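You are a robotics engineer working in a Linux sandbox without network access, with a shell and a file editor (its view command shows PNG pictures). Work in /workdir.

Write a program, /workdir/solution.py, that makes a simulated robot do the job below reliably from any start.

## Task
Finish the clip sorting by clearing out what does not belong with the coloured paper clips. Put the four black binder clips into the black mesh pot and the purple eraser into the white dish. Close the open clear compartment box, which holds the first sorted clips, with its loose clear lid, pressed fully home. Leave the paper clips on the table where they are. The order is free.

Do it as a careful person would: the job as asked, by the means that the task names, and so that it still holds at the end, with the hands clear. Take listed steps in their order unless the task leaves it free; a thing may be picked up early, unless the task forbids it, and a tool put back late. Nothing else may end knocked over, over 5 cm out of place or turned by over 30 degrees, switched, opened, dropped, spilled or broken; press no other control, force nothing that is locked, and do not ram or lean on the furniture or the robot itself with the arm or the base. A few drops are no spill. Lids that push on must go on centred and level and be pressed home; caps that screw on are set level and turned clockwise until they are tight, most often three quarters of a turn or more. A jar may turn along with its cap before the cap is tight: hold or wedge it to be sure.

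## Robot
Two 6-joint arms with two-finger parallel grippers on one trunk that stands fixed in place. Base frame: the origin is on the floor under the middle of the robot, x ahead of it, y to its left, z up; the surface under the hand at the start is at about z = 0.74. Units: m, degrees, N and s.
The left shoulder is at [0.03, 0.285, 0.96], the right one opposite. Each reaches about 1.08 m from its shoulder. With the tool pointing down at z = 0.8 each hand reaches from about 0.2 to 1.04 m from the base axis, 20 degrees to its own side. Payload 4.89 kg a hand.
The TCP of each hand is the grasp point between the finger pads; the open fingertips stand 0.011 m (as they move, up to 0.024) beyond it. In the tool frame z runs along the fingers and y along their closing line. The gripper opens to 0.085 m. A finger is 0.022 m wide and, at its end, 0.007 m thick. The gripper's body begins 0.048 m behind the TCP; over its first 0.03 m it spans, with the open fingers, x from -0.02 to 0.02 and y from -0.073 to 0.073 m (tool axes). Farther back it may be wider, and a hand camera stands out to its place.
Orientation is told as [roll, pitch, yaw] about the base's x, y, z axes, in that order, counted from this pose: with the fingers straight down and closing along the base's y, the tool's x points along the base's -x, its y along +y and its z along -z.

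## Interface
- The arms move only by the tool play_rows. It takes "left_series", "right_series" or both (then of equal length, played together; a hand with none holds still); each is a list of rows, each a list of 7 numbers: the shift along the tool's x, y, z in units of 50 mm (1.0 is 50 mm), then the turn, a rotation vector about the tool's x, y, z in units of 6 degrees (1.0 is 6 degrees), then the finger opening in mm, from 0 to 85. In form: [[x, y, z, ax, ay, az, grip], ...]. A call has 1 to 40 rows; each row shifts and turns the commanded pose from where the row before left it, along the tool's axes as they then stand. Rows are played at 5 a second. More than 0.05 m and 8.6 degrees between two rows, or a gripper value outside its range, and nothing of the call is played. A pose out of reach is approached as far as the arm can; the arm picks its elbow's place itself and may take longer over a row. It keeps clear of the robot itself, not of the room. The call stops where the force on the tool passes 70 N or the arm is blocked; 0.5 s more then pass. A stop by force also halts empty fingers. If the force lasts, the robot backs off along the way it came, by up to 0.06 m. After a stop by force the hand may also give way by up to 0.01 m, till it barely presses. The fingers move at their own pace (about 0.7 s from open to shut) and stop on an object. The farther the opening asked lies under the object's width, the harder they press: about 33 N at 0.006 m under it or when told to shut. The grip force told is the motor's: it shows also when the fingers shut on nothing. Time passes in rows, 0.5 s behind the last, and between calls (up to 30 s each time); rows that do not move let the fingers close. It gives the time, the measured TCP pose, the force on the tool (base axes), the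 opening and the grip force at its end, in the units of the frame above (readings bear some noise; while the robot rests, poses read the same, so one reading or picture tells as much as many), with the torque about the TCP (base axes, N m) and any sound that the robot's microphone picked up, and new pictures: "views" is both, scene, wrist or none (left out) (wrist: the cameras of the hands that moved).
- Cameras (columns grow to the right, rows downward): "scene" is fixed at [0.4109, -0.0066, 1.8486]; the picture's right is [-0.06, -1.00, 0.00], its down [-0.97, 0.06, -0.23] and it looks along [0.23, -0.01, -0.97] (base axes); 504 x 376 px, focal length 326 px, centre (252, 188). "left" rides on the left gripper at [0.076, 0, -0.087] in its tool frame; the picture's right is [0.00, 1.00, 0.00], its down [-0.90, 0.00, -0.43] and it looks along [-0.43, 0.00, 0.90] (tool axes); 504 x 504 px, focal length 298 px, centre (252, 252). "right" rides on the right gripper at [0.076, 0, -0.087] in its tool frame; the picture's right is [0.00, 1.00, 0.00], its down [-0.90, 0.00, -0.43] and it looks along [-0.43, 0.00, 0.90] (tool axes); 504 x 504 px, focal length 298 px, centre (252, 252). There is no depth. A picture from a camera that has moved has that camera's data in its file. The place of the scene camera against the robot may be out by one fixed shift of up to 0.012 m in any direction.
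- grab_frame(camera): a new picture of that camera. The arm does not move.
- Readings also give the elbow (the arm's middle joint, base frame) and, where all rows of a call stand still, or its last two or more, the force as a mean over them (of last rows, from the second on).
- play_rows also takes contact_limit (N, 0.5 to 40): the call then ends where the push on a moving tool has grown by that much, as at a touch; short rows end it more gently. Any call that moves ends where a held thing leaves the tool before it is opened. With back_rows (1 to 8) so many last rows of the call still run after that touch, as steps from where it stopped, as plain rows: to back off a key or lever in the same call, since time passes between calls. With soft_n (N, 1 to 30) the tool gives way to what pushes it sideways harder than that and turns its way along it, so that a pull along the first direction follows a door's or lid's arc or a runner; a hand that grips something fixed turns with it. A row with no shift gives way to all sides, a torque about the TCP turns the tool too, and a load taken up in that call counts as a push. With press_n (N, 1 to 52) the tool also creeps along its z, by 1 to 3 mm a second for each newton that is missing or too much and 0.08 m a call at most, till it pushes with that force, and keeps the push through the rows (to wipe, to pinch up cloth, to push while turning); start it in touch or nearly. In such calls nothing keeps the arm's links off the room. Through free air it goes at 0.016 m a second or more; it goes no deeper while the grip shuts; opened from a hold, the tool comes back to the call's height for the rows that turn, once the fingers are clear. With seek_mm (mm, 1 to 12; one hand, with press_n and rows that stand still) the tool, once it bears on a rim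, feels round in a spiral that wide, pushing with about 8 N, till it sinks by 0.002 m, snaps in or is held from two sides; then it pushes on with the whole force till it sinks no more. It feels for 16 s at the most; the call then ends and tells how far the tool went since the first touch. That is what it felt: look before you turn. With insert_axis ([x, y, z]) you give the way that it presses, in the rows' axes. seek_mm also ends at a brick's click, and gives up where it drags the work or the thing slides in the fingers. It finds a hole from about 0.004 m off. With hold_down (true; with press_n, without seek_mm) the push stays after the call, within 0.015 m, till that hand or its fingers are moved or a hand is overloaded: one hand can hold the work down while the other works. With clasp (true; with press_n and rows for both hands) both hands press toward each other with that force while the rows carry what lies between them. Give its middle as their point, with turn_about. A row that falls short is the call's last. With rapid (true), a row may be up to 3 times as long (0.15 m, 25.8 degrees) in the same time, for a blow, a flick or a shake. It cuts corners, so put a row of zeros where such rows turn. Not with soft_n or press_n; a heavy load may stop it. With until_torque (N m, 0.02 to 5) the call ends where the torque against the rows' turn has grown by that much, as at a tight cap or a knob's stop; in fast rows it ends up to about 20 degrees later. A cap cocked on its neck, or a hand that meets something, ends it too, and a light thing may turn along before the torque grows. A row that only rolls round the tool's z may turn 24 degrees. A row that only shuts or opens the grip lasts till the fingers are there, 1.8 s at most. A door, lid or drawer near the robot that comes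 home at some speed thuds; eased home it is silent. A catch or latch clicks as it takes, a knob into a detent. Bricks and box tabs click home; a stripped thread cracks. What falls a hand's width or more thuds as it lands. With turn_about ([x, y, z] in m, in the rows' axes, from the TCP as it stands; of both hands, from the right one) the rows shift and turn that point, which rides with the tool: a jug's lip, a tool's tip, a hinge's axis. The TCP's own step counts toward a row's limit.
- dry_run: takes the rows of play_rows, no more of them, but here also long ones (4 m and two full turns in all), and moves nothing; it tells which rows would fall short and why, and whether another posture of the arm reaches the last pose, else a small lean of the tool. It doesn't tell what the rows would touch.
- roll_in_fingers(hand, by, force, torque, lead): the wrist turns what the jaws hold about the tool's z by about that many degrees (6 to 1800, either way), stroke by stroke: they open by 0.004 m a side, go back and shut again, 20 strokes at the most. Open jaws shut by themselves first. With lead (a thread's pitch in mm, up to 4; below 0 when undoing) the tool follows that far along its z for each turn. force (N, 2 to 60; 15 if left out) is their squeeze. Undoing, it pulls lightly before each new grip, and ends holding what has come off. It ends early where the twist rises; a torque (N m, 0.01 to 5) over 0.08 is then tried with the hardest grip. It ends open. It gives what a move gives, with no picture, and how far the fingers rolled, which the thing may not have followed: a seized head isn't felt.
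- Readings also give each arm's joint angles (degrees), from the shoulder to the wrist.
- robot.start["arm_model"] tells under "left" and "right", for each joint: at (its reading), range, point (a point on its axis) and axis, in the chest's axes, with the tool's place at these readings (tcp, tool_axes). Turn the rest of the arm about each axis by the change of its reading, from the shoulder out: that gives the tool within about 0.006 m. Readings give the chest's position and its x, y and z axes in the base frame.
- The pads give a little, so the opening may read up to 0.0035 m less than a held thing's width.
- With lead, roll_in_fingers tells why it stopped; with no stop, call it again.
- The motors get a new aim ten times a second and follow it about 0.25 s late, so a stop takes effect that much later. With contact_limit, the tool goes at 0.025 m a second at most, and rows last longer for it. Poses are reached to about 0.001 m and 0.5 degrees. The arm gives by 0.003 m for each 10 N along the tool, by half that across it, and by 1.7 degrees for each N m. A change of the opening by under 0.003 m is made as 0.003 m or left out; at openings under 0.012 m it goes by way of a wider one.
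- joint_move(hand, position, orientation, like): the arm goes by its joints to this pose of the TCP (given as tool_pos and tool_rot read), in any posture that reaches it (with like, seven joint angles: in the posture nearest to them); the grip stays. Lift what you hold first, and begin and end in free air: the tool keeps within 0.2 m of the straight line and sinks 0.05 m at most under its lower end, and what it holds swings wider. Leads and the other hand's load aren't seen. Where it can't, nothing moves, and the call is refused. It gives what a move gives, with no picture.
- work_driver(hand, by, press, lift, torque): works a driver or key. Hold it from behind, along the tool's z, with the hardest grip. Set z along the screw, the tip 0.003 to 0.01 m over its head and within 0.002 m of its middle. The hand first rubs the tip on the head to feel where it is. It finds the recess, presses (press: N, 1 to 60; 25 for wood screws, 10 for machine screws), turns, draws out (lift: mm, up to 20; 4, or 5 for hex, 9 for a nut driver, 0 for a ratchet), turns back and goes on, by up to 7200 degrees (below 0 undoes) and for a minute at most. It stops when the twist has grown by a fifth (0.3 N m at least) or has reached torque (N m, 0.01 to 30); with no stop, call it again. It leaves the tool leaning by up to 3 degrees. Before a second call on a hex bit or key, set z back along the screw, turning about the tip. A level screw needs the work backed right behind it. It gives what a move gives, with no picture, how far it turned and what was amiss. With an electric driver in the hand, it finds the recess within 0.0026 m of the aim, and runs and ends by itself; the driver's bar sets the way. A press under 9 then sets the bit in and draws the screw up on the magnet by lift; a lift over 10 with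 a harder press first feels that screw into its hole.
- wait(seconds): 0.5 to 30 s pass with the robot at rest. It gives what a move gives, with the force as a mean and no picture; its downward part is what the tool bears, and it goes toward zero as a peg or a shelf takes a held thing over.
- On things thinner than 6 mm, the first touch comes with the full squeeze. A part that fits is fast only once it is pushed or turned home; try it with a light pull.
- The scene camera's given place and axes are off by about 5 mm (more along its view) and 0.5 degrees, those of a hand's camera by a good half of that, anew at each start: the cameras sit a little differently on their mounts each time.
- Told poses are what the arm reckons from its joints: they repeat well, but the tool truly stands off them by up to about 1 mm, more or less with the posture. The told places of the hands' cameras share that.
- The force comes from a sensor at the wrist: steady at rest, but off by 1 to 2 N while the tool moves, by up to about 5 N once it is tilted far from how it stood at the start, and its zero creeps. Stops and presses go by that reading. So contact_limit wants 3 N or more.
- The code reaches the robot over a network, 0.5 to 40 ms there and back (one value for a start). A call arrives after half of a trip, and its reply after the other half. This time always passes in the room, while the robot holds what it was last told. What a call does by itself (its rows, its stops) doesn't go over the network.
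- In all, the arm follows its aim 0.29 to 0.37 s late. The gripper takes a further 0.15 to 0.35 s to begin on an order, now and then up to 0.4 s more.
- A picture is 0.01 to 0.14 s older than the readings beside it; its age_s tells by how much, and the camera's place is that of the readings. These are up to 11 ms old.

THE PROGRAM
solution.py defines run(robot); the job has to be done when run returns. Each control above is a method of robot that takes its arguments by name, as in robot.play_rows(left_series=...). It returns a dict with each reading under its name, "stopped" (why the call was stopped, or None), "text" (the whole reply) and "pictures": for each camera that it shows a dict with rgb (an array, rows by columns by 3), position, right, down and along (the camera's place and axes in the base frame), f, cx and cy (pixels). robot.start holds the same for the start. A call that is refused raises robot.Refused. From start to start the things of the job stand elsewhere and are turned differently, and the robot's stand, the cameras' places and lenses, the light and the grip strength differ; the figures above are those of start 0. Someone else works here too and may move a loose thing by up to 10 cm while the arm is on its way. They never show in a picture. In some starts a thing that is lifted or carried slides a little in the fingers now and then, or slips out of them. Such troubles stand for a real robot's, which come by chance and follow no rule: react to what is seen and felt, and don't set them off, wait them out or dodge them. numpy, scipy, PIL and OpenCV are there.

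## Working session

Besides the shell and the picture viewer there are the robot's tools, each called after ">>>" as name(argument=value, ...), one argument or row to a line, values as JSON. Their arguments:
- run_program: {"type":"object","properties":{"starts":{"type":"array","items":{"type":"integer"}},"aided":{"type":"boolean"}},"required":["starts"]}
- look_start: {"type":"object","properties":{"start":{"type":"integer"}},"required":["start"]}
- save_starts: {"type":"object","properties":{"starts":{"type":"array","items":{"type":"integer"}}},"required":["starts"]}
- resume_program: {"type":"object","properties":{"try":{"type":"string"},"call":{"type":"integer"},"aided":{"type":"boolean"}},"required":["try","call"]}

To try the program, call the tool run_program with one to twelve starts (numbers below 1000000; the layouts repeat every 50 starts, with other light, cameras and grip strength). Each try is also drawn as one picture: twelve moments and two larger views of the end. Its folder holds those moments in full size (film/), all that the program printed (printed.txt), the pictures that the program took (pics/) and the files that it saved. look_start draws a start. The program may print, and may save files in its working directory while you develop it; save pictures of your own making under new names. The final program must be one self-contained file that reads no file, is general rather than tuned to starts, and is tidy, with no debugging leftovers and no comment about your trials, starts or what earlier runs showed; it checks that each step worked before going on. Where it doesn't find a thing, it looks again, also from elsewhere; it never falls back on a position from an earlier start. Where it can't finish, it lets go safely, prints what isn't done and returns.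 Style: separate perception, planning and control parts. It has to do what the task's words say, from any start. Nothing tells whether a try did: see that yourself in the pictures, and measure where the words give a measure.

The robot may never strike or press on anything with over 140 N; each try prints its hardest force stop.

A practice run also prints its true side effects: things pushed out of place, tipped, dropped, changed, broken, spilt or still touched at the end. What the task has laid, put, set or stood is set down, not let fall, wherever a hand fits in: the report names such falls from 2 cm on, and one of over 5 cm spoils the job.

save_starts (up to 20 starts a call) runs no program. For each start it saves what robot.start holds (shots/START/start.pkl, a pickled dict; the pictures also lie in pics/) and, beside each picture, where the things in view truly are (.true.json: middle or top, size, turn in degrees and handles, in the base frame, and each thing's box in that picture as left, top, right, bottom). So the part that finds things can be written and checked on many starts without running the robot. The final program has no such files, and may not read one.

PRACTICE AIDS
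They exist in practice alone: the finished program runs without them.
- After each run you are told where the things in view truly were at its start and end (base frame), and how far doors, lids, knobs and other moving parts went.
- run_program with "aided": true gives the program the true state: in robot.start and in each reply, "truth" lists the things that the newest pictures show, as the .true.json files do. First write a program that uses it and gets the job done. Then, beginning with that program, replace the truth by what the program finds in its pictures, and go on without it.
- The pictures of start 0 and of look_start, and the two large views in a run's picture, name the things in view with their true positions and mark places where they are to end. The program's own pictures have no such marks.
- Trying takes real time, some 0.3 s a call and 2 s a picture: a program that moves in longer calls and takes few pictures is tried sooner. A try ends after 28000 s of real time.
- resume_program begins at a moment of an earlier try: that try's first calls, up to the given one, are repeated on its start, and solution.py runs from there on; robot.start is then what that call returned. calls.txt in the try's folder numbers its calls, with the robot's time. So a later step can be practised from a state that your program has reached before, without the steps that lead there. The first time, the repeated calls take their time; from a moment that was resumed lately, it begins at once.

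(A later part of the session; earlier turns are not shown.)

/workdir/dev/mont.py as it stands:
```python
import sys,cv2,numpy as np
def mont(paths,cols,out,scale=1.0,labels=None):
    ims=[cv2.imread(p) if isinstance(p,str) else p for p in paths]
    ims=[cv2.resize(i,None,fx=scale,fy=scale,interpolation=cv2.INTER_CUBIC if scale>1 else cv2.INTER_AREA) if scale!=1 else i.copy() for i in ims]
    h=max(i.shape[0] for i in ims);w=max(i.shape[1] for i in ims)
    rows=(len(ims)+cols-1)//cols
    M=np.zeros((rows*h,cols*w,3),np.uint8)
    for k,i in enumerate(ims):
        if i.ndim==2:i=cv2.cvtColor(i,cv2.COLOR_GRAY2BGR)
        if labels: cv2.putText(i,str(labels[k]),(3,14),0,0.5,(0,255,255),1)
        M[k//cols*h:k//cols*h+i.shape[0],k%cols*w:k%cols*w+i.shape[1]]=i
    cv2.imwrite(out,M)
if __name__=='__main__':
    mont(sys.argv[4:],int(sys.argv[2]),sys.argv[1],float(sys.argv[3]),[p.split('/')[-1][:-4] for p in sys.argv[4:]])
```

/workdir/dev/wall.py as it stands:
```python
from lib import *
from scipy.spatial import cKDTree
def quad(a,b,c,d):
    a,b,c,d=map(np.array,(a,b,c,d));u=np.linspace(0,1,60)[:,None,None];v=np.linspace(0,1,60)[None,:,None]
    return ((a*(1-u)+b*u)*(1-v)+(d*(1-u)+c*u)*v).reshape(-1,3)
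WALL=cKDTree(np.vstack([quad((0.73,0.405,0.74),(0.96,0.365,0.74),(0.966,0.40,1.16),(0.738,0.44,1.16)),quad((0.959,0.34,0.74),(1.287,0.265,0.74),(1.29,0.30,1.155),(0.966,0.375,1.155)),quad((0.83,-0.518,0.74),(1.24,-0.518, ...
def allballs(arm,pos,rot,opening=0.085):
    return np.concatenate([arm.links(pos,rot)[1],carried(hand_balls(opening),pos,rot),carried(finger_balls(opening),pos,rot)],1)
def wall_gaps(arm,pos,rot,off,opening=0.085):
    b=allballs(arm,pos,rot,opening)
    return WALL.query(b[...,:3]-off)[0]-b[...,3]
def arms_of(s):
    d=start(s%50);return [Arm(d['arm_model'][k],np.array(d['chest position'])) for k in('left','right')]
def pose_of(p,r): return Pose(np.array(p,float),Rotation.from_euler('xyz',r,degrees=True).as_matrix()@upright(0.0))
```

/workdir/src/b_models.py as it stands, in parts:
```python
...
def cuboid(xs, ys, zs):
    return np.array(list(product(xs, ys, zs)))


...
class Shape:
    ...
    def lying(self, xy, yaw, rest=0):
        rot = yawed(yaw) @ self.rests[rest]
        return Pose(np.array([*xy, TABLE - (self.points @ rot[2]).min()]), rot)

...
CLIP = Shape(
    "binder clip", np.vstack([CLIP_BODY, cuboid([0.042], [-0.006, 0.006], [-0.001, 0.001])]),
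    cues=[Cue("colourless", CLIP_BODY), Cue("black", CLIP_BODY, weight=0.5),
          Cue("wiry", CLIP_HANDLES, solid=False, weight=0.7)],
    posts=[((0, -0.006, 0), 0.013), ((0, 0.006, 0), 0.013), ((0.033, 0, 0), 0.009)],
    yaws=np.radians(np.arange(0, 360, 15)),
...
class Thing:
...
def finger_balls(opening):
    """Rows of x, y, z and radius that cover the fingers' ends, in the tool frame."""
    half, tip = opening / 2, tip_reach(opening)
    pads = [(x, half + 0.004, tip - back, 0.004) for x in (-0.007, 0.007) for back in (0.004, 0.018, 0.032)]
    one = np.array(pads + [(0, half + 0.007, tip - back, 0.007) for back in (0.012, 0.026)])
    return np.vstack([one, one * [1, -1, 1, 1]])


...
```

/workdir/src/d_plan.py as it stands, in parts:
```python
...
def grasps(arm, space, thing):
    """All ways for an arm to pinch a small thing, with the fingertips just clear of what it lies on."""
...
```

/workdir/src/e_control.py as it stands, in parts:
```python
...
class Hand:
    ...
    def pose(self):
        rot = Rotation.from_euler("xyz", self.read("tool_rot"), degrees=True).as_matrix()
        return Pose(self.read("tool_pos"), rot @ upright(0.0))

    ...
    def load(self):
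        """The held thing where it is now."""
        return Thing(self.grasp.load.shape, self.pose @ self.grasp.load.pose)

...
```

>>> run_program(
  starts=[342,305,392,395,355,370,376,377,378,352],
)

```text
start 342: the program ran to its end; ended at 463 s after 195 calls; force stops 0; side effects: none; picture: runs/056_start342/film.png
truly, at the start (base frame, m): compartment box middle [0.54, 0.153, 0.75], turned -90.0 degrees; binder clip middle [0.951, -0.066, 0.748], turned -52.0 degrees; pen pot middle [0.541, -0.214, 0.789], turned 105.0 degrees; binder clip middle [0.822, 0.053, 0.748], turned -17.0 degrees; binder clip middle [0.895, 0.301, 0.748], turned 51.0 degrees; binder clip middle [0.637, 0.094, 0.748], turned 60.0 degrees; eraser middle [0.883, 0.207, 0.746], turned 83.0 degrees; weighing dish middle [1.067, -0.162, 0.752], turned 166.0 degrees; paper clip middle [0.527, 0.18, 0.743], turned -90.0 degrees; paper clip middle [0.553, 0.18, 0.743], turned -90.0 degrees; paper clip middle [0.527, 0.119, 0.743], turned -90.0 degrees; paper clip middle [0.553, 0.119, 0.743], turned -90.0 degrees; box lid middle [0.59, -0.01, 0.743], turned -90.0 degrees
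truly, at the end (base frame, m): compartment box middle [0.545, 0.147, 0.75], turned -90.0 degrees; binder clip middle [0.552, -0.21, 0.764], turned -58.0 degrees; pen pot middle [0.542, -0.216, 0.789], turned 104.0 degrees; binder clip middle [0.538, -0.208, 0.756], turned -65.0 degrees; binder clip middle [0.554, -0.206, 0.771], turned 12.0 degrees; binder clip middle [0.539, -0.217, 0.752], turned 39.0 degrees; eraser middle [1.068, -0.163, 0.761], turned 12.0 degrees; weighing dish middle [1.067, -0.162, 0.752], turned 166.0 degrees
truly, parts that move: power key slides from 0 (shut) to 2 (open) mm: -0 at the start, -0 to -0 on the way, -0 at the end; tare key slides from 0 (shut) to 2 (open) mm: -0 at the start, -0 to -0 on the way, -0 at the end; blue-edged board turns from 4 (shut) to -50 (open) degrees: 0 at the start, 0 to 0 on the way, 0 at the end
The job is done.

start 305: the program ran to its end; ended at 606 s after 267 calls; force stops 0; side effects: none; picture: runs/056_start305/film.png
truly, at the start (base frame, m): compartment box middle [0.49, 0.053, 0.75], turned -90.0 degrees; binder clip middle [0.907, -0.124, 0.748], turned -42.0 degrees; pen pot middle [0.494, -0.271, 0.789], turned 116.0 degrees; binder clip middle [0.806, -0.081, 0.748], turned 123.0 degrees; binder clip middle [0.85, 0.18, 0.748], turned -149.0 degrees; binder clip middle [0.613, -0.03, 0.748], turned 21.0 degrees; eraser middle [0.724, -0.094, 0.746], turned -2.0 degrees; weighing dish middle [1.042, -0.246, 0.752], turned 127.0 degrees; tare key middle [0.718, -0.375, 0.757], slid to -0.0 (shut 0.0, open 0.002); power key middle [0.718, -0.295, 0.757], slid to -0.0 (shut 0.0, open 0.002); counting scale middle [0.76, -0.335, 0.751], turned -90.0 degrees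; pick-up magnet middle [0.75, -0.56, 0.77], turned -90.0 degrees; paper clip middle [0.503, 0.08, 0.743], turned -90.0 degrees; paper clip middle [0.477, 0.081, 0.743], turned -90.0 degrees; box lid middle [0.54, -0.11, 0.743], turned -90.0 degrees; paper clip middle [0.503, 0.019, 0.743], turned -90.0 degrees
truly, at the end (base frame, m): compartment box middle [0.494, 0.047, 0.75], turned -90.0 degrees; binder clip middle [0.495, -0.262, 0.768], turned -47.0 degrees; pen pot middle [0.495, -0.271, 0.789], turned 115.0 degrees; binder clip middle [0.492, -0.258, 0.756], turned 88.0 degrees; binder clip middle [0.5, -0.26, 0.776], turned -104.0 degrees; binder clip middle [0.493, -0.268, 0.752], turned -4.0 degrees; eraser middle [1.044, -0.246, 0.761], turned -3.0 degrees; weighing dish middle [1.043, -0.246, 0.752], turned 127.0 degrees
truly, parts that move: tare key slides from 0 (shut) to 2 (open) mm: -0 at the start, -0 to -0 on the way, -0 at the end; power key slides from 0 (shut) to 2 (open) mm: -0 at the start, -0 to -0 on the way, -0 at the end; blue-edged board turns from 4 (shut) to -50 (open) degrees: 0 at the start, 0 to 0 on the way, 0 at the end; wide cable flap turns from 0 (shut) to 100 (open) degrees: -0 at the start, -0 to -0 on the way, -0 at the end; narrow cable flap turns from 0 (shut) to 100 (open) degrees: -0 at the start, -0 to -0 on the way, -0 at the end
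Looking again, since the binder clip does not go into the pot's mouth.
The job is done.

start 392: the program ran to its end; ended at 477 s after 195 calls; force stops 0; side effects: none; picture: runs/056_start392/film.png
truly, at the start (base frame, m): compartment box middle [0.54, 0.153, 0.75], turned -90.0 degrees; binder clip middle [0.951, -0.066, 0.748], turned -52.0 degrees; pen pot middle [0.541, -0.214, 0.789], turned 105.0 degrees; binder clip middle [0.822, 0.053, 0.748], turned -17.0 degrees; binder clip middle [0.895, 0.301, 0.748], turned 51.0 degrees; binder clip middle [0.637, 0.094, 0.748], turned 60.0 degrees; eraser middle [0.883, 0.207, 0.746], turned 83.0 degrees; weighing dish middle [1.067, -0.162, 0.752], turned 166.0 degrees; paper clip middle [0.527, 0.18, 0.743], turned -90.0 degrees; paper clip middle [0.553, 0.18, 0.743], turned -90.0 degrees; power key middle [0.768, -0.195, 0.757], slid to -0.0 (shut 0.0, open 0.002); tare key middle [0.768, -0.275, 0.757], slid to -0.0 (shut 0.0, open 0.002); box lid middle [0.59, -0.01, 0.743], turned -90.0 degrees; paper clip middle [0.527, 0.119, 0.743], turned -90.0 degrees; paper clip middle [0.553, 0.119, 0.743], turned -90.0 degrees; counting scale middle [0.81, -0.235, 0.751], turned -90.0 degrees
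truly, at the end (base frame, m): compartment box middle [0.544, 0.148, 0.75], turned -90.0 degrees; binder clip middle [0.55, -0.203, 0.765], turned -103.0 degrees; pen pot middle [0.543, -0.214, 0.789], turned 105.0 degrees; binder clip middle [0.536, -0.211, 0.758], turned -41.0 degrees; binder clip middle [0.551, -0.214, 0.773], turned 8.0 degrees; binder clip middle [0.541, -0.21, 0.752], turned 42.0 degrees; eraser middle [1.069, -0.162, 0.761], turned 0.0 degrees; weighing dish middle [1.068, -0.162, 0.752], turned 166.0 degrees
truly, parts that move: power key slides from 0 (shut) to 2 (open) mm: -0 at the start, -0 to -0 on the way, -0 at the end; tare key slides from 0 (shut) to 2 (open) mm: -0 at the start, -0 to -0 on the way, -0 at the end
The job is done.

start 395: the program ran to its end; ended at 469 s after 199 calls; force stops 0; side effects: none; picture: runs/056_start395/film.png
truly, at the start (base frame, m): compartment box middle [0.54, 0.053, 0.75], turned -90.0 degrees; binder clip middle [0.905, -0.153, 0.748], turned 102.0 degrees; pen pot middle [0.624, -0.218, 0.789], turned 129.0 degrees; binder clip middle [0.815, -0.121, 0.748], turned -100.0 degrees; binder clip middle [0.88, 0.175, 0.748], turned 129.0 degrees; binder clip middle [0.748, -0.03, 0.748], turned 169.0 degrees; eraser middle [1.06, 0.108, 0.746], turned 57.0 degrees; weighing dish middle [0.925, -0.297, 0.752], turned 87.0 degrees; paper clip middle [0.553, 0.08, 0.743], turned -90.0 degrees; paper clip middle [0.527, 0.08, 0.743], turned -90.0 degrees; box lid middle [0.59, -0.11, 0.743], turned -90.0 degrees; power key middle [0.768, -0.295, 0.757], slid to -0.0 (shut 0.0, open 0.002); paper clip middle [0.553, 0.019, 0.743], turned -90.0 degrees; tare key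 middle [0.768, -0.375, 0.757], slid to -0.0 (shut 0.0, open 0.002); paper clip middle [0.527, 0.019, 0.743], turned -90.0 degrees; counting scale middle [0.81, -0.335, 0.751], turned -90.0 degrees
truly, at the end (base frame, m): compartment box middle [0.545, 0.048, 0.75], turned -90.0 degrees; binder clip middle [0.628, -0.221, 0.766], turned 89.0 degrees; pen pot middle [0.623, -0.219, 0.789], turned 130.0 degrees; binder clip middle [0.627, -0.223, 0.752], turned -104.0 degrees; binder clip middle [0.616, -0.23, 0.773], turned 77.0 degrees; binder clip middle [0.631, -0.219, 0.752], turned 1.0 degrees; eraser middle [0.925, -0.297, 0.761], turned -1.0 degrees; weighing dish middle [0.926, -0.297, 0.752], turned 87.0 degrees
truly, parts that move: power key slides from 0 (shut) to 2 (open) mm: -0 at the start, -0 to -0 on the way, -0 at the end; tare key slides from 0 (shut) to 2 (open) mm: -0 at the start, -0 to -0 on the way, -0 at the end; blue-edged board turns from 4 (shut) to -50 (open) degrees: 0 at the start, 0 to 0 on the way, 0 at the end
The job is done.

start 355: the program ran to its end; ended at 453 s after 195 calls; force stops 0; side effects: none; picture: runs/056_start355/film.png
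truly, at the start (base frame, m): compartment box middle [0.49, 0.053, 0.75], turned -90.0 degrees; binder clip middle [0.907, -0.124, 0.748], turned -42.0 degrees; pen pot middle [0.494, -0.271, 0.789], turned 116.0 degrees; binder clip middle [0.806, -0.081, 0.748], turned 123.0 degrees; binder clip middle [0.85, 0.18, 0.748], turned -149.0 degrees; binder clip middle [0.613, -0.03, 0.748], turned 21.0 degrees; eraser middle [0.724, -0.094, 0.746], turned -2.0 degrees; weighing dish middle [1.042, -0.246, 0.752], turned 127.0 degrees; power key middle [0.718, -0.295, 0.757], slid to -0.0 (shut 0.0, open 0.002); tare key middle [0.718, -0.375, 0.757], slid to -0.0 (shut 0.0, open 0.002); counting scale middle [0.76, -0.335, 0.751], turned -90.0 degrees; paper clip middle [0.503, 0.08, 0.743], turned -90.0 degrees; paper clip middle [0.503, 0.019, 0.743], turned -90.0 degrees; box lid middle [0.54, -0.11, 0.743], turned -90.0 degrees; paper clip middle [0.477, 0.019, 0.743], turned -90.0 degrees
truly, at the end (base frame, m): compartment box middle [0.495, 0.048, 0.75], turned -90.0 degrees; binder clip middle [0.489, -0.26, 0.765], turned -38.0 degrees; pen pot middle [0.497, -0.272, 0.789], turned 116.0 degrees; binder clip middle [0.494, -0.259, 0.757], turned 84.0 degrees; binder clip middle [0.5, -0.266, 0.774], turned -154.0 degrees; binder clip middle [0.494, -0.269, 0.752], turned -3.0 degrees; eraser middle [1.043, -0.246, 0.761], turned -4.0 degrees; weighing dish middle [1.042, -0.246, 0.752], turned 127.0 degrees
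truly, parts that move: power key slides from 0 (shut) to 2 (open) mm: -0 at the start, -0 to -0 on the way, -0 at the end; tare key slides from 0 (shut) to 2 (open) mm: -0 at the start, -0 to -0 on the way, -0 at the end; blue-edged board turns from 4 (shut) to -50 (open) degrees: 0 at the start, 0 to 0 on the way, 0 at the end; wide cable flap turns from 0 (shut) to 100 (open) degrees: -0 at the start, -0 to -0 on the way, -0 at the end; narrow cable flap turns from 0 (shut) to 100 (open) degrees: -0 at the start, -0 to -0 on the way, -0 at the end
The job is done.

start 370: the program ran to its end; ended at 441 s after 189 calls; force stops 0; side effects: none; picture: runs/056_start370/film.png
truly, at the start (base frame, m): compartment box middle [0.49, 0.053, 0.75], turned -90.0 degrees; binder clip middle [0.844, -0.208, 0.748], turned -5.0 degrees; pen pot middle [0.535, -0.365, 0.789], turned -174.0 degrees; binder clip middle [0.775, -0.098, 0.748], turned -41.0 degrees; binder clip middle [0.823, 0.147, 0.748], turned -40.0 degrees; binder clip middle [0.673, -0.047, 0.748], turned -94.0 degrees; eraser middle [0.989, 0.131, 0.746], turned 74.0 degrees; weighing dish middle [0.877, -0.327, 0.752], turned 85.0 degrees; paper clip middle [0.503, 0.081, 0.743], turned -90.0 degrees; paper clip middle [0.503, 0.019, 0.743], turned -90.0 degrees; paper clip middle [0.477, 0.019, 0.743], turned -90.0 degrees; box lid middle [0.54, -0.11, 0.743], turned -90.0 degrees; power key middle [0.718, -0.295, 0.757], slid to -0.0 (shut 0.0, open 0.002)
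truly, at the end (base frame, m): compartment box middle [0.495, 0.048, 0.75], turned -90.0 degrees; binder clip middle [0.538, -0.37, 0.752], turned -26.0 degrees; pen pot middle [0.535, -0.364, 0.789], turned -175.0 degrees; binder clip middle [0.542, -0.358, 0.763], turned -61.0 degrees; binder clip middle [0.547, -0.359, 0.773], turned -68.0 degrees; binder clip middle [0.541, -0.356, 0.756], turned -131.0 degrees; eraser middle [0.878, -0.326, 0.763], turned -8.0 degrees; weighing dish middle [0.878, -0.327, 0.752], turned 85.0 degrees
truly, parts that move: power key slides from 0 (shut) to 2 (open) mm: -0 at the start, -0 to -0 on the way, -0 at the end; blue-edged board turns from 4 (shut) to -50 (open) degrees: 0 at the start, 0 to 0 on the way, 0 at the end; tare key slides from 0 (shut) to 2 (open) mm: -0 at the start, -0 to -0 on the way, -0 at the end; wide cable flap turns from 0 (shut) to 100 (open) degrees: -0 at the start, -0 to -0 on the way, -0 at the end
The job is done.

start 376: the program ran to its end; ended at 433 s after 189 calls; force stops 0; side effects: none; picture: runs/056_start376/film.png
truly, at the start (base frame, m): compartment box middle [0.49, 0.053, 0.75], turned -90.0 degrees; binder clip middle [0.833, -0.118, 0.748], turned 23.0 degrees; pen pot middle [0.604, -0.379, 0.789], turned -176.0 degrees; binder clip middle [0.765, -0.048, 0.748], turned 58.0 degrees; binder clip middle [0.809, 0.17, 0.748], turned -92.0 degrees; binder clip middle [0.61, -0.033, 0.748], turned -130.0 degrees; eraser middle [1.012, 0.095, 0.746], turned -55.0 degrees; weighing dish middle [0.949, -0.289, 0.752], turned 39.0 degrees; paper clip middle [0.503, 0.081, 0.743], turned -90.0 degrees; paper clip middle [0.477, 0.081, 0.743],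 turned -90.0 degrees; paper clip middle [0.503, 0.019, 0.743], turned -90.0 degrees; paper clip middle [0.477, 0.019, 0.743], turned -90.0 degrees; box lid middle [0.54, -0.11, 0.743], turned -90.0 degrees
truly, at the end (base frame, m): compartment box middle [0.494, 0.048, 0.75], turned -90.0 degrees; binder clip middle [0.604, -0.384, 0.752], turned -3.0 degrees; pen pot middle [0.603, -0.379, 0.789], turned -176.0 degrees; binder clip middle [0.608, -0.369, 0.767], turned 31.0 degrees; binder clip middle [0.606, -0.384, 0.777], turned -103.0 degrees; binder clip middle [0.61, -0.369, 0.756], turned -115.0 degrees; eraser middle [0.948, -0.294, 0.761], turned 12.0 degrees; weighing dish middle [0.947, -0.289, 0.752], turned 39.0 degrees
truly, parts that move: blue-edged board turns from 4 (shut) to -50 (open) degrees: 0 at the start, 0 to 0 on the way, 0 at the end; power key slides from 0 (shut) to 2 (open) mm: -0 at the start, -0 to -0 on the way, -0 at the end; tare key slides from 0 (shut) to 2 (open) mm: -0 at the start, -0 to -0 on the way, -0 at the end; wide cable flap turns from 0 (shut) to 100 (open) degrees: -0 at the start, -0 to -0 on the way, -0 at the end; narrow cable flap turns from 0 (shut) to 100 (open) degrees: -0 at the start, -0 to -0 on the way, -0 at the end
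The job is done.

start 377: the program ran to its end; ended at 922 s after 390 calls; force stops 0; side effects: none; picture: runs/056_start377/film.png
truly, at the start (base frame, m): compartment box middle [0.49, 0.053, 0.75], turned -90.0 degrees; binder clip middle [0.859, -0.157, 0.748], turned 142.0 degrees; pen pot middle [0.537, -0.208, 0.789], turned 96.0 degrees; binder clip middle [0.787, -0.069, 0.748], turned -30.0 degrees; binder clip middle [0.812, 0.107, 0.748], turned 140.0 degrees; binder clip middle [0.657, -0.031, 0.748], turned -108.0 degrees; eraser middle [0.97, 0.151, 0.746], turned 102.0 degrees; weighing dish middle [0.976, -0.258, 0.752], turned -112.0 degrees; paper clip middle [0.503, 0.08, 0.743], turned -90.0 degrees; paper clip middle [0.477, 0.081, 0.743], turned -90.0 degrees; paper clip middle [0.503, 0.019, 0.743], turned -90.0 degrees; box lid middle [0.54, -0.11, 0.743], turned -90.0 degrees; paper clip middle [0.477, 0.019, 0.743], turned -90.0 degrees; power key middle [0.718, -0.295, 0.757], slid to -0.0 (shut 0.0, open 0.002); tare key middle [0.718, -0.375, 0.757], slid to -0.0 (shut 0.0, open 0.002); outer white lead middle [0.868, 0.355, 0.743]
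truly, at the end (base frame, m): compartment box middle [0.495, 0.047, 0.75], turned -90.0 degrees; binder clip middle [0.543, -0.204, 0.763], turned 101.0 degrees; pen pot middle [0.539, -0.209, 0.789], turned 94.0 degrees; binder clip middle [0.539, -0.216, 0.759], turned 2.0 degrees; binder clip middle [0.533, -0.214, 0.772], turned 126.0 degrees; binder clip middle [0.537, -0.204, 0.752], turned -125.0 degrees; eraser middle [0.975, -0.259, 0.761], turned 83.0 degrees; weighing dish middle [0.976, -0.259, 0.752], turned -110.0 degrees
truly, parts that move: power key slides from 0 (shut) to 2 (open) mm: -0 at the start, -0 to -0 on the way, -0 at the end; tare key slides from 0 (shut) to 2 (open) mm: -0 at the start, -0 to -0 on the way, -0 at the end; blue-edged board turns from 4 (shut) to -50 (open) degrees: 0 at the start, 0 to 0 on the way, 0 at the end; wide cable flap turns from 0 (shut) to 100 (open) degrees: -0 at the start, -0 to -0 on the way, -0 at the end
Looking again, since the lid slipped from the fingers.
Looking again, since the lid slipped from the fingers.
Looking again, since the binder clip slipped from the fingers.
Looking again, since the eraser slipped from the fingers.
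The job is done.

start 378: the program ran to its end; ended at 485 s after 208 calls; force stops 0; side effects: none; picture: runs/056_start378/film.png
truly, at the start (base frame, m): compartment box middle [0.44, 0.103, 0.75], turned -90.0 degrees; binder clip middle [0.816, -0.163, 0.748], turned 127.0 degrees; pen pot middle [0.661, -0.107, 0.789], turned -104.0 degrees; binder clip middle [0.75, -0.022, 0.748], turned -82.0 degrees; binder clip middle [0.796, 0.132, 0.748], turned 138.0 degrees; binder clip middle [0.667, 0.031, 0.748], turned 164.0 degrees; eraser middle [0.936, 0.175, 0.746], turned -175.0 degrees; weighing dish middle [0.959, -0.274, 0.752], turned 77.0 degrees; tare key middle [0.668, -0.325, 0.757], slid to -0.0 (shut 0.0, open 0.002); power key middle [0.668, -0.245, 0.757], slid to -0.0 (shut 0.0, open 0.002); counting scale middle [0.71, -0.285, 0.751], turned -90.0 degrees; pick-up magnet middle [0.7, -0.51, 0.77], turned -90.0 degrees; short cardboard screen middle [0.988, -0.496, 0.935], turned -90.0 degrees; paper clip middle [0.453, 0.131, 0.743], turned -90.0 degrees; computer mouse middle [0.9, -0.448, 0.763], turned -82.0 degrees; paper clip middle [0.427, 0.131, 0.743], turned -90.0 degrees
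truly, at the end (base frame, m): compartment box middle [0.44, 0.102, 0.75], turned -90.0 degrees; binder clip middle [0.665, -0.113, 0.765], turned 82.0 degrees; pen pot middle [0.662, -0.107, 0.789], turned -104.0 degrees; binder clip middle [0.669, -0.107, 0.752], turned -86.0 degrees; binder clip middle [0.653, -0.108, 0.774], turned 114.0 degrees; binder clip middle [0.667, -0.103, 0.76], turned 172.0 degrees; eraser middle [0.96, -0.276, 0.763], turned 158.0 degrees; weighing dish middle [0.961, -0.276, 0.752], turned 78.0 degrees
truly, parts that move: tare key slides from 0 (shut) to 2 (open) mm: -0 at the start, -0 to -0 on the way, -0 at the end; power key slides from 0 (shut) to 2 (open) mm: -0 at the start, -0 to -0 on the way, -0 at the end; blue-edged board turns from 4 (shut) to -50 (open) degrees: 0 at the start, 0 to 0 on the way, 0 at the end
The job is done.

start 352: the program ran to its end; ended at 477 s after 193 calls; force stops 0; side effects: none; picture: runs/056_start352/film.png
truly, at the start (base frame, m): compartment box middle [0.54, 0.153, 0.75], turned -90.0 degrees; binder clip middle [0.954, -0.061, 0.748], turned -88.0 degrees; pen pot middle [0.608, -0.289, 0.789], turned -137.0 degrees; binder clip middle [0.864, 0.002, 0.748], turned -118.0 degrees; binder clip middle [0.897, 0.265, 0.748], turned 143.0 degrees; binder clip middle [0.643, 0.077, 0.748], turned -134.0 degrees; eraser middle [0.992, 0.286, 0.746], turned 32.0 degrees; weighing dish middle [1.099, -0.218, 0.752], turned -102.0 degrees; tare key middle [0.768, -0.275, 0.757], slid to -0.0 (shut 0.0, open 0.002); power key middle [0.768, -0.195, 0.757], slid to -0.0 (shut 0.0, open 0.002); paper clip middle [0.527, 0.18, 0.743], turned -90.0 degrees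; paper clip middle [0.553, 0.119, 0.743], turned -90.0 degrees; paper clip middle [0.527, 0.119, 0.743], turned -90.0 degrees; counting scale middle [0.81, -0.235, 0.751], turned -90.0 degrees; box lid middle [0.59, -0.01, 0.743], turned -90.0 degrees; pick-up magnet middle [0.8, -0.46, 0.77], turned -90.0 degrees
truly, at the end (base frame, m): compartment box middle [0.545, 0.148, 0.75], turned -90.0 degrees; binder clip middle [0.618, -0.284, 0.761], turned -87.0 degrees; pen pot middle [0.606, -0.286, 0.789], turned -132.0 degrees; binder clip middle [0.603, -0.292, 0.756], turned -74.0 degrees; binder clip middle [0.624, -0.284, 0.768], turned -121.0 degrees; binder clip middle [0.598, -0.285, 0.752], turned -172.0 degrees; eraser middle [1.1, -0.218, 0.761], turned -8.0 degrees; weighing dish middle [1.099, -0.218, 0.752], turned -102.0 degrees
truly, parts that move: tare key slides from 0 (shut) to 2 (open) mm: -0 at the start, -0 to -0 on the way, -0 at the end; power key slides from 0 (shut) to 2 (open) mm: -0 at the start, -0 to -0 on the way, -0 at the end; blue-edged board turns from 4 (shut) to -50 (open) degrees: 0 at the start, 0 to 0 on the way, 0 at the end; wide cable flap turns from 0 (shut) to 100 (open) degrees: -0 at the start, -0 to -0 on the way, -0 at the end
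The job is done.
```

```bash
cd /workdir; grep -n -B42 -A8 SETBACK runs/056_start305/log.txt | cut -c1-210; echo; sed -n 58,95p runs/056_start378/log.txt | cut -c1-260
```

```text
204-  #130 t304.1 l rows2  [0.7828, 0.1606, 0.7681] [0.0, 24.9, -58.7] w0.032 F[-0.1, -0.5, 1.3] M[0.01, -0.09, -0.01]  
205-  #131 t306.0 l rows6  [0.7829, 0.1605, 0.8134] [0.0, 24.9, -58.7] w0.032 F[0.1, -0.2, 0.0] M[0.05, -0.02, -0.01]  
206-  #132 pic left
207-find_in_hand binder clip 0.95 [0.7775, 0.1675, 0.792] [-58.8, 7.3, -0.2] slid [ 0.3 -0.7  0.4] [ 0.  -0.7  0.4] 0.1s
208-plan_path [[0.64, -0.05, 0.81], [0.61, -0.1, 0.89], [0.5, -0.26, 0.89]] 0.2s
209-  #133 t313.2 l rows31  [0.4939, -0.2587, 0.8918] [0.0, -0.3, -90.1] w0.032 F[-0.1, 0.2, -0.1] M[0.0, -0.01, 0.0]  
210-  #134 pic left
211-find_in_hand binder clip 0.92 [0.4932, -0.2596, 0.8698] [-90.2, -17.2, -0.1] slid [ 0.2  0.3 -1.2] [0.  0.6 0. ] 0.2s
212-search pot [([0.5, -0.27], 0.77)] 0.0s
213-find_again pot 0.77 [0.496, -0.2717, 0.74] [0.0, 0.0, 0.0] moved [-0.  -2.5  0. ] 0.1s
214-  #135 t314.3 l rows1  [0.4937, -0.2619, 0.8912] [0.1, 0.2, -90.1] w0.032 F[0.0, -0.4, -0.2] M[0.07, 0.0, 0.0]  
215-  #136 t315.1 l rows1  [0.4962, -0.264, 0.8917] [0.1, -0.2, -90.1] w0.032 F[-0.5, -0.1, 0.0] M[0.01, -0.08, 0.0]  
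216-  #137 t318.5 l rows17 {'contact_limit': 3} [0.4967, -0.2642, 0.8493] [0.1, -0.3, -90.1] w0.032 F[0.0, 0.2, 0.4] M[0.01, -0.02, 0.01] stopped in row 14 (left hand): the force on the tool changed by as much 
217-  #138 pic left
218-find_in_hand binder clip 0.56 [0.4958, -0.261, 0.8273] [-90.1, -16.7, -0.0] slid [ 4.1 -0.2 -0. ] [ 0.   0.5 -0.2] 0.1s
219-search pot [([0.5, -0.27], 0.78)] 0.0s
220-find_again pot 0.78 [0.4953, -0.269, 0.74] [0.0, 0.0, 0.0] moved [-0.7  2.6  0. ] 0.1s
221-  #139 t320.8 l rows7  [0.4962, -0.2642, 0.9031] [0.0, -0.3, -90.1] w0.032 F[0.3, -0.5, -0.2] M[0.09, 0.04, -0.02]  
222-plan_path [[0.5, -0.27, 0.89]] 0.2s
223-  #140 t321.9 l rows1  [0.4957, -0.2671, 0.8903] [0.1, 0.2, -90.1] w0.032 F[0.6, -0.3, -0.3] M[0.08, 0.07, 0.01]  
224-  #141 pic left
225-find_in_hand binder clip 0.95 [0.4948, -0.2668, 0.8686] [-89.9, -16.3, -0.0] slid [-3.1  0.  -0.2] [ 0.  -0.1 -0.1] 0.1s
226-search pot [([0.5, -0.27], 0.74)] 0.0s
227-find_again pot 0.74 [0.496, -0.2718, 0.74] [0.0, 0.0, 0.0] moved [ 0.  -0.1  0. ] 0.1s
228-  #142 t323.0 l rows1  [0.4958, -0.2637, 0.8904] [0.1, 0.2, -90.1] w0.032 F[-0.1, -0.5, 0.2] M[0.1, -0.02, 0.01]  
229-  #143 t326.2 l rows16 {'contact_limit': 3} [0.4957, -0.2637, 0.8491] [0.1, 0.1, -90.1] w0.032 F[-0.7, 0.2, 1.0] M[0.03, -0.07, 0.0] stopped in row 14 (left hand): the force on the tool changed by as much a
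230-  #144 pic left
231-find_in_hand binder clip 0.55 [0.4946, -0.2609, 0.8271] [-90.1, -16.2, -0.0] slid [ 2.5 -0.2  0.2] [0.  0.2 0.1] 0.1s
232-find_again pot 0.81 [0.4951, -0.2696, 0.74] [0.0, 0.0, 0.0] moved [-1.   2.2  0. ] 0.0s
233-  #145 t328.4 l rows7  [0.4956, -0.2638, 0.9011] [-0.4, 0.2, -90.1] w0.032 F[0.0, -0.1, -0.6] M[0.03, -0.01, 0.0]  
234-plan_path [[0.5, -0.27, 0.89]] 0.2s
235-  #146 t329.6 l rows1  [0.4956, -0.2659, 0.8902] [-0.4, 0.2, -90.1] w0.032 F[-0.1, -0.1, 0.4] M[0.04, -0.03, 0.02]  
236-  #147 pic left
237-find_in_hand binder clip 0.97 [0.4943, -0.2658, 0.869] [-89.9, -15.5, -0.5] slid [-2.7  0.  -0.8] [0.  0.6 0. ] 0.1s
238-search pot [([0.5, -0.27], 0.75)] 0.0s
239-find_again pot 0.75 [0.4959, -0.2719, 0.74] [0.0, 0.0, 0.0] moved [-0.1 -0.1  0. ] 0.1s
240-  #148 t330.6 l rows1  [0.4957, -0.2639, 0.8901] [-0.4, 0.1, -90.1] w0.032 F[0.5, -0.2, 0.2] M[0.06, 0.06, 0.01]  
241-  #149 t333.8 l rows16 {'contact_limit': 3} [0.496, -0.2645, 0.8492] [-0.4, 0.2, -90.1] w0.032 F[-0.1, 0.0, 0.6] M[0.02, -0.01, 0.01] stopped in row 13 (left hand): the force on the tool changed by as much 
242-  #150 pic left
243-find_in_hand binder clip 0.58 [0.4952, -0.2622, 0.8278] [-90.2, -14.5, -0.5] slid [2.2 0.5 0.2] [0.  1.  0.2] 0.1s
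244-find_again pot 0.82 [0.495, -0.2693, 0.74] [0.0, 0.0, 0.0] moved [-0.9  2.6  0. ] 0.0s
245-  #151 t336.1 l rows7  [0.4949, -0.264, 0.9021] [-0.4, 0.2, -90.1] w0.032 F[-0.3, 0.0, 0.2] M[0.03, -0.04, -0.01]  
246:SETBACK the binder clip does not go into the pot's mouth
247-  #152 t338.0 l rows6  [0.4941, -0.2638, 0.9477] [-0.4, 0.1, -90.1] w0.032 F[-0.2, -0.6, -1.1] M[0.11, -0.04, -0.01]  
248-plan_path [[0.54, -0.18, 0.93]] 0.2s
249-  #153 t342.7 l rows19  [0.5366, -0.1792, 0.9279] [-0.1, 22.7, 1.3] w0.032 F[-1.4, -0.1, 1.0] M[0.03, -0.28, 0.01]  
250-  #154 pic left
251-find_in_hand binder clip 0.91 [0.5308, -0.1802, 0.9068] [0.6, 7.6, -0.5] slid [-5.  -0.1  0.3] [-0.  -0.4  0.6] 0.1s
252-search pot [([0.5, -0.27], 0.75)] 0.1s
253-find_again pot 0.75 [0.4953, -0.2718, 0.74] [0.0, 0.0, 0.0] moved [-0.6  0.1  0. ] 0.1s
254-  #155 t347.6 l rows20 {'contact_limit': 4.0} [0.5737, -0.1787, 0.8724] [-0.1, 22.7, 1.3] w0.032 F[-0.9, 0.8, 0.9] M[-0.09, -0.2, 0.06]  

    alike [([1.28, -0.0], 0.68), ([0.88, 0.05], 0.64), ([0.86, 0.1], 0.61)] in dish False out 4
plan_pick lid 0.93 [0.4885, -0.0595, 0.74] [90.0, 0.0, 0.0] -> side 1.0 w0.059 c0.0/0.0 axis[ 0.  0. -1.] relay None slide None 0.0s
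plan_path [[0.34, -0.42, 1.2]] 0.3s
  #39 t99.5 r rows11  [0.3406, -0.4204, 1.2] [0.1, 0.0, -0.1] w0.085 F[-0.2, 0.7, -0.5] M[-0.11, -0.01, 0.01]  
plan_path [[0.49, -0.1, 0.93]] 0.2s
  #40 t105.6 l rows26  [0.4887, -0.0994, 0.9275] [0.0, -0.1, 89.8] w0.085 F[0.3, 0.7, -1.2] M[-0.11, 0.04, 0.01]  
  #41 pic left
search pot [([0.66, -0.11], 0.7)] 0.0s
find_again pot 0.70 [0.6614, -0.1064, 0.74] [0.0, 0.0, 0.0] moved [1.7 0.1 0. ] 0.1s
  #42 t110.5 l rows21 {'contact_limit': 4.0} [0.4887, -0.059, 0.8723] [0.0, 0.0, 89.8] w0.085 F[0.3, 0.5, -0.3] M[-0.08, 0.04, 0.01]  
  #43 pic left
search pot [] 0.0s
find_again None 0.1s
  #44 t115.5 l rows21 {'contact_limit': 4.0} [0.4887, -0.0596, 0.8053] [0.0, 0.0, 89.8] w0.085 F[1.3, 0.9, -0.4] M[-0.14, 0.18, 0.01]  
  #45 pic left
find_again lid 0.95 [0.4903, -0.0596, 0.74] [89.9, 0.0, 0.0] moved [ 1.8 -0.2  0. ] 0.0s
  #46 t116.8 l rows3  [0.4905, -0.0592, 0.7855] [0.0, -0.1, 89.8] w0.0753 F[0.4, 0.9, -0.4] M[-0.14, 0.05, 0.01]  
  #47 t120.8 l rows18 {'contact_limit': 4.0} [0.4909, -0.0592, 0.7542] [0.0, 0.0, 89.8] w0.0753 F[-0.1, 0.8, 0.1] M[-0.13, -0.04, 0.02] stopped in row 17 (left hand): the force on the tool changed by as much as was asked; the  
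  #48 t121.7 l rows1  [0.4905, -0.0595, 0.7596] [0.0, 0.0, 89.8] w0.0753 F[0.4, 1.0, -0.6] M[-0.15, 0.07, -0.01]  
  #49 t124.0 l rows2  [0.4905, -0.0595, 0.76] [0.0, 0.0, 89.8] w0.0589 F[0.8, 1.1, -1.0] M[-0.16, 0.13, -0.01]  
  #50 t125.8 l rows6  [0.4902, -0.0592, 0.8051] [0.0, 0.0, 89.8] w0.0589 F[0.0, 1.4, -1.8] M[-0.21, 0.0, -0.01]  
  #51 pic left
find_in_hand lid 0.91 [0.491, -0.0596, 0.7848] [89.8, -0.8, -0.0] slid [ 0.3 -1.   0.7] [ 0.  -0.8  0.1] 0.1s
plan_path [[0.46, 0.02, 0.81], [0.46, 0.04, 0.81], [0.44, 0.1, 0.81]] 0.2s
  #52 t129.2 l rows12  [0.4382, 0.1008, 0.8054] [0.1, 0.5, 90.0] w0.0589 F[0.8, -0.2, -1.4] M[0.01, 0.11, 0.0]  
  #53 pic left
find_in_hand lid 0.85 [0.4386, 0.1005, 0.7851] [90.0, -0.1, 0.1] slid [-0.3  0.3  0.1] [ 0.   0.2 -0.1] 0.0s
find_again box 0.90 [0.4403, 0.1001, 0.74] [89.8, 0.0, 0.0] moved [ 0.9 -0.4  0. ] 0.0s
  #54 t130.4 l rows2  [0.4353, 0.1043, 0.79] [-5.5, 3.8, 89.8] w0.0589 F[0.8, -0.2, -0.4] M[0.02, 0.11, 0.01]  
  #55 t134.0 l rows21 {'contact_limit': 3} [0.4352, 0.1042, 0.7814] [-5.4, 3.7, 89.8] w0.0589 F[0.7, 0.6, 1.1] M[-0.09, 0.08, -0.01] stopped in row 15 (left hand): the force on the tool changed by as much as was asked; the  
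  #56 t136.7 l rows10  [0.4398, 0.0999, 0.7825] [-5.7, 3.3, 89.3] w0.0589 F[0.5, 0.3, -1.4] M[-0.07, 0.04, 0.0]  
  #57 t141.1 l rows20 {'contact_limit': 4.0} [0.4438, 0.0961, 0.7783] [-0.2, 0.7, 89.5] w0.0589 F[0.7, 1.2, 0.3] M[-0.15, 0.09, -0.01] stopped in row 19 (left hand): the force on the tool changed by as much as was asked; the  
  #58 t142.5 l rows4  [0.4444, 0.0961, 0.8063] [-0.2, 0.8, 89.5] w0.0589 F[0.1, 0.1, -1.1] M[-0.03, 0.01, -0.01]  
plan_path [[0.44, 0.1, 0.81]] 0.3s
  #59 t143.7 l rows1  [0.4391, 0.0999, 0.8051] [0.0, 0.2, 89.9] w0.0589 F[-0.1, 0.0, -0.3] M[-0.01, -0.03, 0.0]  
  #60 pic left
find_in_hand lid 0.82 [0.4397, 0.0995, 0.785] [90.0, 0.5, 0.0] slid [ 0.1 -0.1 -0.2] [ 0.   0.9 -0.1] 0.0s
find_again box 0.94 [0.4442, 0.0953, 0.74] [89.5, 0.0, 0.0] moved [ 3.9 -4.9  0. ] 0.1s
```

```bash
cd /workdir; python3 - <<'E'
import glob,json
from PIL import Image
fs=sorted(glob.glob('runs/056_start305/pics/*_left.png'))
calls=[l.split() for l in open('runs/056_start305/calls.txt')]
grabs=[int(c[0]) for c in calls if c[-1]=='grab_frame']
allp=sorted(f for f in glob.glob('runs/056_start305/pics/*.png') if not f.split('/')[-1].startswith('000'))
print(len(grabs),len(allp))
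m=dict(zip(grabs,allp))
W=Image.new('RGB',(504*3,504))
for i,c in enumerate((134,138,150)):
    print(m[c]);W.paste(Image.open(m[c]).convert('RGB'),(504*i,0))
W.save('view/z.png')
E
sed -n 255,300p runs/056_start305/log.txt | cut -c1-200
```

```text
90 90
runs/056_start305/pics/160_left.png
runs/056_start305/pics/165_left.png
runs/056_start305/pics/178_left.png
  #156 pic left
find_in_hand binder clip 0.92 [0.5673, -0.1796, 0.8516] [0.4, 7.4, -0.6] slid [ 0.6  0.1 -0.1] [ 0.  -0.2  0.2] 0.1s
search pot [([0.5, -0.27], 0.59)] 0.0s
find_again pot 0.59 [0.4949, -0.2733, 0.74] [0.0, 0.0, 0.0] moved [-1.  -1.5  0. ] 0.1s
  #157 t352.3 l rows19 {'contact_limit': 4.0} [0.5738, -0.1788, 0.8103] [-0.1, 22.7, 1.3] w0.032 F[-0.5, 0.5, 1.3] M[-0.04, -0.17, 0.04]  
  #158 t355.6 l rows15 {'contact_limit': 4.0} [0.5733, -0.1785, 0.7689] [-0.2, 22.7, 1.2] w0.032 F[-0.7, 0.0, 1.6] M[-0.01, -0.17, 0.02] stopped in row 14 (left hand): the force on the tool changed by
  #159 t357.1 l rows2  [0.5733, -0.1785, 0.769] [-0.2, 22.7, 1.3] w0.044 F[-0.7, 0.1, 0.8] M[0.01, -0.16, 0.02]  
  #160 t359.0 l rows6  [0.5732, -0.1785, 0.814] [-0.2, 22.7, 1.2] w0.044 F[-0.6, -0.1, 1.0] M[0.04, -0.16, 0.0]  
  #161 t360.5 l rows2  [0.5732, -0.1785, 0.814] [-0.2, 22.7, 1.3] w0.0493 F[-0.8, 0.2, 1.0] M[0.0, -0.19, 0.01]  
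  #162 t363.3 l rows11  [0.5726, -0.1783, 0.8979] [-0.2, 22.7, 1.3] w0.0493 F[-1.2, 0.0, 0.6] M[0.03, -0.22, 0.0]  
plan_path [[0.4, 0.36, 1.22]] 0.2s
  #163 t368.8 l rows23  [0.3977, 0.3603, 1.2194] [-0.3, 0.0, 0.2] w0.0851 F[0.4, -0.8, 0.0] M[0.14, 0.04, 0.0]  
  #164 pic left
  #165 t370.7 l rows6  [0.5578, 0.3206, 1.2198] [0.0, -0.1, -0.1] w0.0851 F[-0.2, 0.0, 0.0] M[0.0, -0.03, 0.0]  
  #166 pic left
  #167 t373.6 l rows11  [0.6486, 0.0709, 1.0797] [0.0, -0.3, 0.2] w0.0851 F[-0.4, 0.3, -0.5] M[-0.03, -0.05, 0.01]  
  #168 pic left
  #169 t375.4 l rows6  [0.8184, 0.0508, 1.0804] [-0.1, -0.4, 0.1] w0.0851 F[-0.2, -0.5, 0.2] M[0.07, -0.03, 0.0]  
  #170 pic left
  #171 t376.7 l rows3  [0.8686, 0.0515, 1.081] [0.1, -14.8, 0.2] w0.0851 F[0.5, -0.7, -0.9] M[0.11, 0.03, 0.04]  
  #172 pic left
  #173 t381.2 l rows19  [0.7487, 0.0513, 1.1003] [-0.1, -0.1, 90.3] w0.0851 F[0.4, -0.1, -0.7] M[0.05, 0.05, 0.01]  
  #174 pic left
  #175 t388.7 l rows34  [0.569, 0.0806, 0.9797] [0.0, -0.2, -79.8] w0.0851 F[0.4, -0.3, 0.4] M[0.07, 0.05, 0.01]  
  #176 pic left
  #177 t392.6 l rows16  [0.4592, 0.1005, 1.0793] [-0.1, 0.1, -0.1] w0.0851 F[0.6, 0.3, -0.1] M[-0.02, 0.07, -0.02]  
  #178 pic left
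plan_path [[0.34, 0.42, 1.2]] 0.2s
  #179 t396.0 l rows13  [0.3378, 0.4203, 1.1984] [-0.1, -0.1, 0.0] w0.0851 F[0.5, -1.2, 0.7] M[0.18, 0.05, 0.01]  
plan_path [[0.4, -0.36, 1.22]] 0.2s
  #180 t397.7 r rows4  [0.3998, -0.3597, 1.2202] [0.1, 0.2, -0.1] w0.0848 F[0.2, -0.2, -0.1] M[0.02, 0.03, -0.01]  
  #181 pic right
  #182 t399.6 r rows6  [0.5603, -0.3195, 1.2193] [-0.2, -0.1, 0.3] w0.0848 F[0.0, 0.0, -0.4] M[-0.02, 0.0, -0.02]  
  #183 pic right
  #184 t402.5 r rows11  [0.6492, -0.0697, 1.0788] [-0.1, 0.0, 0.0] w0.0848 F[0.4, -0.4, -0.1] M[0.04, 0.04, 0.0]  
  #185 pic right
  #186 t404.6 r rows6  [0.819, -0.0501, 1.0788] [0.0, -0.2, 0.1] w0.0848 F[0.1, 0.1, -0.1] M[-0.02, 0.02, -0.01]  
  #187 pic right
  #188 t405.9 r rows3  [0.8696, -0.0497, 1.0787] [-0.2, -14.7, 0.1] w0.0848 F[0.2, -0.2, -0.2] M[-0.03, 0.02, -0.01]  
  #189 pic right
  #190 t410.4 r rows19  [0.75, -0.05, 1.099] [-0.1, -0.1, -89.8] w0.0848 F[0.2, -0.2, 0.3] M[0.03, 0.04, 0.0]  
  #191 pic right
  #192 t417.9 r rows34  [0.5702, -0.08, 0.9795] [-0.1, 0.1, 79.9] w0.0848 F[0.2, -0.2, 0.1] M[0.03, 0.02, 0.0]  
  #193 pic right
  #194 t421.8 r rows16  [0.4601, -0.1, 1.079] [-0.3, 0.0, 0.1] w0.0848 F[0.4, -0.1, -0.4] M[0.01, 0.06, -0.01]  
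  #195 pic right
```

View /workdir/view/z.png

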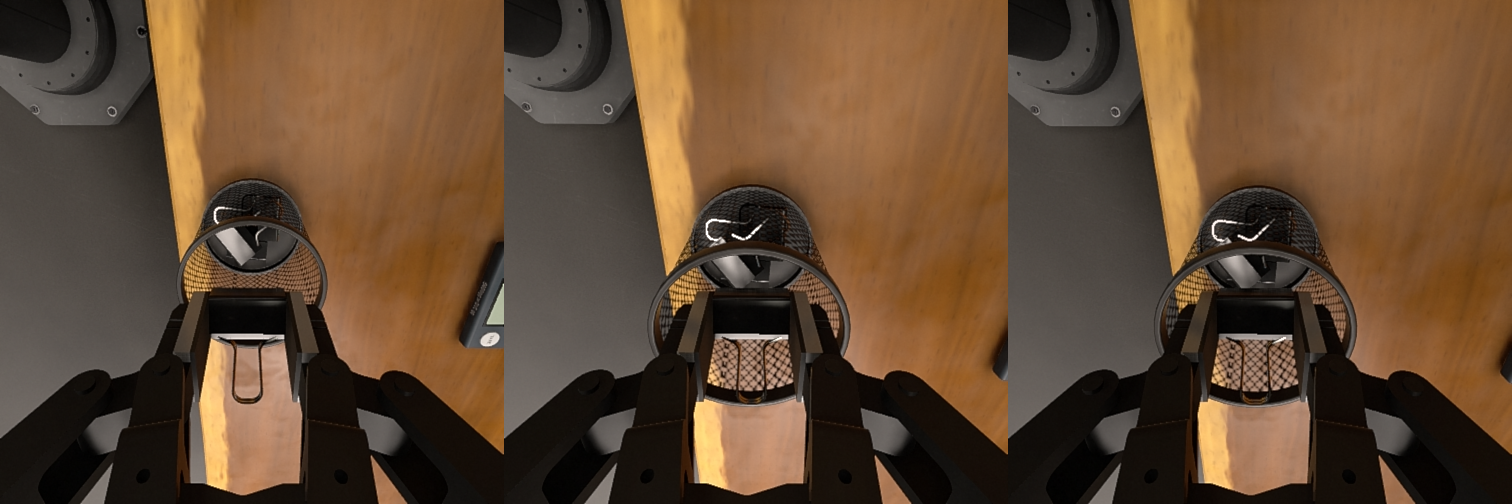

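```bash
cd /workdir/dev; cat > t52.py <<'E'
from lib import *
import lib
from wall import *
arms=arms_of(5)
lib.reach_cost=lambda *a:0
t=Thing(CLIP,CLIP.lying((0.7,0.1),0.0,0))
gs=lib.grasps(arms[0],None,t)
shifts = cuboid(np.arange(-0.03, 0.03, 0.001), np.arange(-0.015, 0.015, 0.001), [0])
for g in gs[1:57:9]:
    out=[]
    for allow in (0,0.003,0.005,0.007):
        L=g.load_balls;F=finger_balls(g.width+0.005)
        def sp(o): return (np.linalg.norm(o[:, :2] - shifts[:, None, :2], axis=2) + o[:, 3]).max(1)
        i=np.maximum(sp(L)+allow,sp(F)).argmin()
        out.append('%3.0f load %.1f fing %.1f'%(shifts[i,0]*1000,(0.037-sp(L)[i])*1000,(0.037-sp(F)[i])*1000))
    print('pitch %3.0f'%np.degrees(np.arcsin(g.load.pose.rot[2,0])),' | '.join(out))
E
python3 t52.py; cd ..; grep -h -A1 "contact_limit': 3}" runs/056_*/log.txt | grep "w0.03[12]" | awk '{print $9,$NF}' | sed 's/].*  */ /' | sort | uniq -c
```

```text
pitch  53   0 load 11.5 fing 4.5 |   0 load 11.5 fing 4.5 |   0 load 11.5 fing 4.5 |   0 load 11.5 fing 4.5
pitch  38   0 load 8.3 fing 4.5 |   0 load 8.3 fing 4.5 |  -2 load 10.3 fing 4.4 |  -3 load 10.9 fing 4.3
pitch  23  -4 load 4.9 fing 4.2 |  -6 load 6.9 fing 3.8 |  -8 load 8.9 fing 3.3 |  -8 load 8.9 fing 3.3
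pitch   8  -7 load 3.7 fing 3.6 |  -9 load 5.7 fing 3.0 | -11 load 7.6 fing 2.2 | -12 load 8.1 fing 1.8
pitch  -7  -9 load 3.9 fing 3.0 | -11 load 5.9 fing 2.2 | -12 load 6.9 fing 1.8 | -14 load 8.0 fing 0.9
pitch -22  -9 load 3.9 fing 3.0 | -11 load 5.9 fing 2.2 | -12 load 6.9 fing 1.8 | -14 load 8.8 fing 0.9
pitch -37  -7 load 4.1 fing 3.6 |  -9 load 6.0 fing 3.0 | -11 load 8.0 fing 2.2 | -12 load 9.0 fing 1.8
      1 0.8358 0.0]
      1 0.836 0.02]
      1 0.8362 0.01]
      1 0.8363 0.04]
      1 0.8365 0.01]
      1 0.8365 0.03]
      1 0.8366 0.01]
      2 0.8366 0.02]
      2 0.8366 0.0]
      1 0.837 0.02]
      1 0.8371 0.02]
      1 0.8371 0.0]
      1 0.8373 0.01]
      1 0.8373 0.05]
      2 0.8374 0.0]
      1 0.8375 0.01]
      1 0.8375 0.0]
      3 0.8376 0.01]
      1 0.8376 0.02]
      2 0.8376 0.03]
      1 0.8376 0.0]
      2 0.8377 0.02]
      1 0.8377 0.0]
      1 0.8378 0.0]
      1 0.8379 0.01]
      1 0.8381 0.0]
      1 0.8382 -0.01]
      2 0.8383 0.01]
      1 0.8385 0.03]
      1 0.8388 0.02]
      1 0.8388 0.04]
      1 0.8389 0.02]
      1 0.8491 the
      1 0.8492 the
      1 0.8493 the
```

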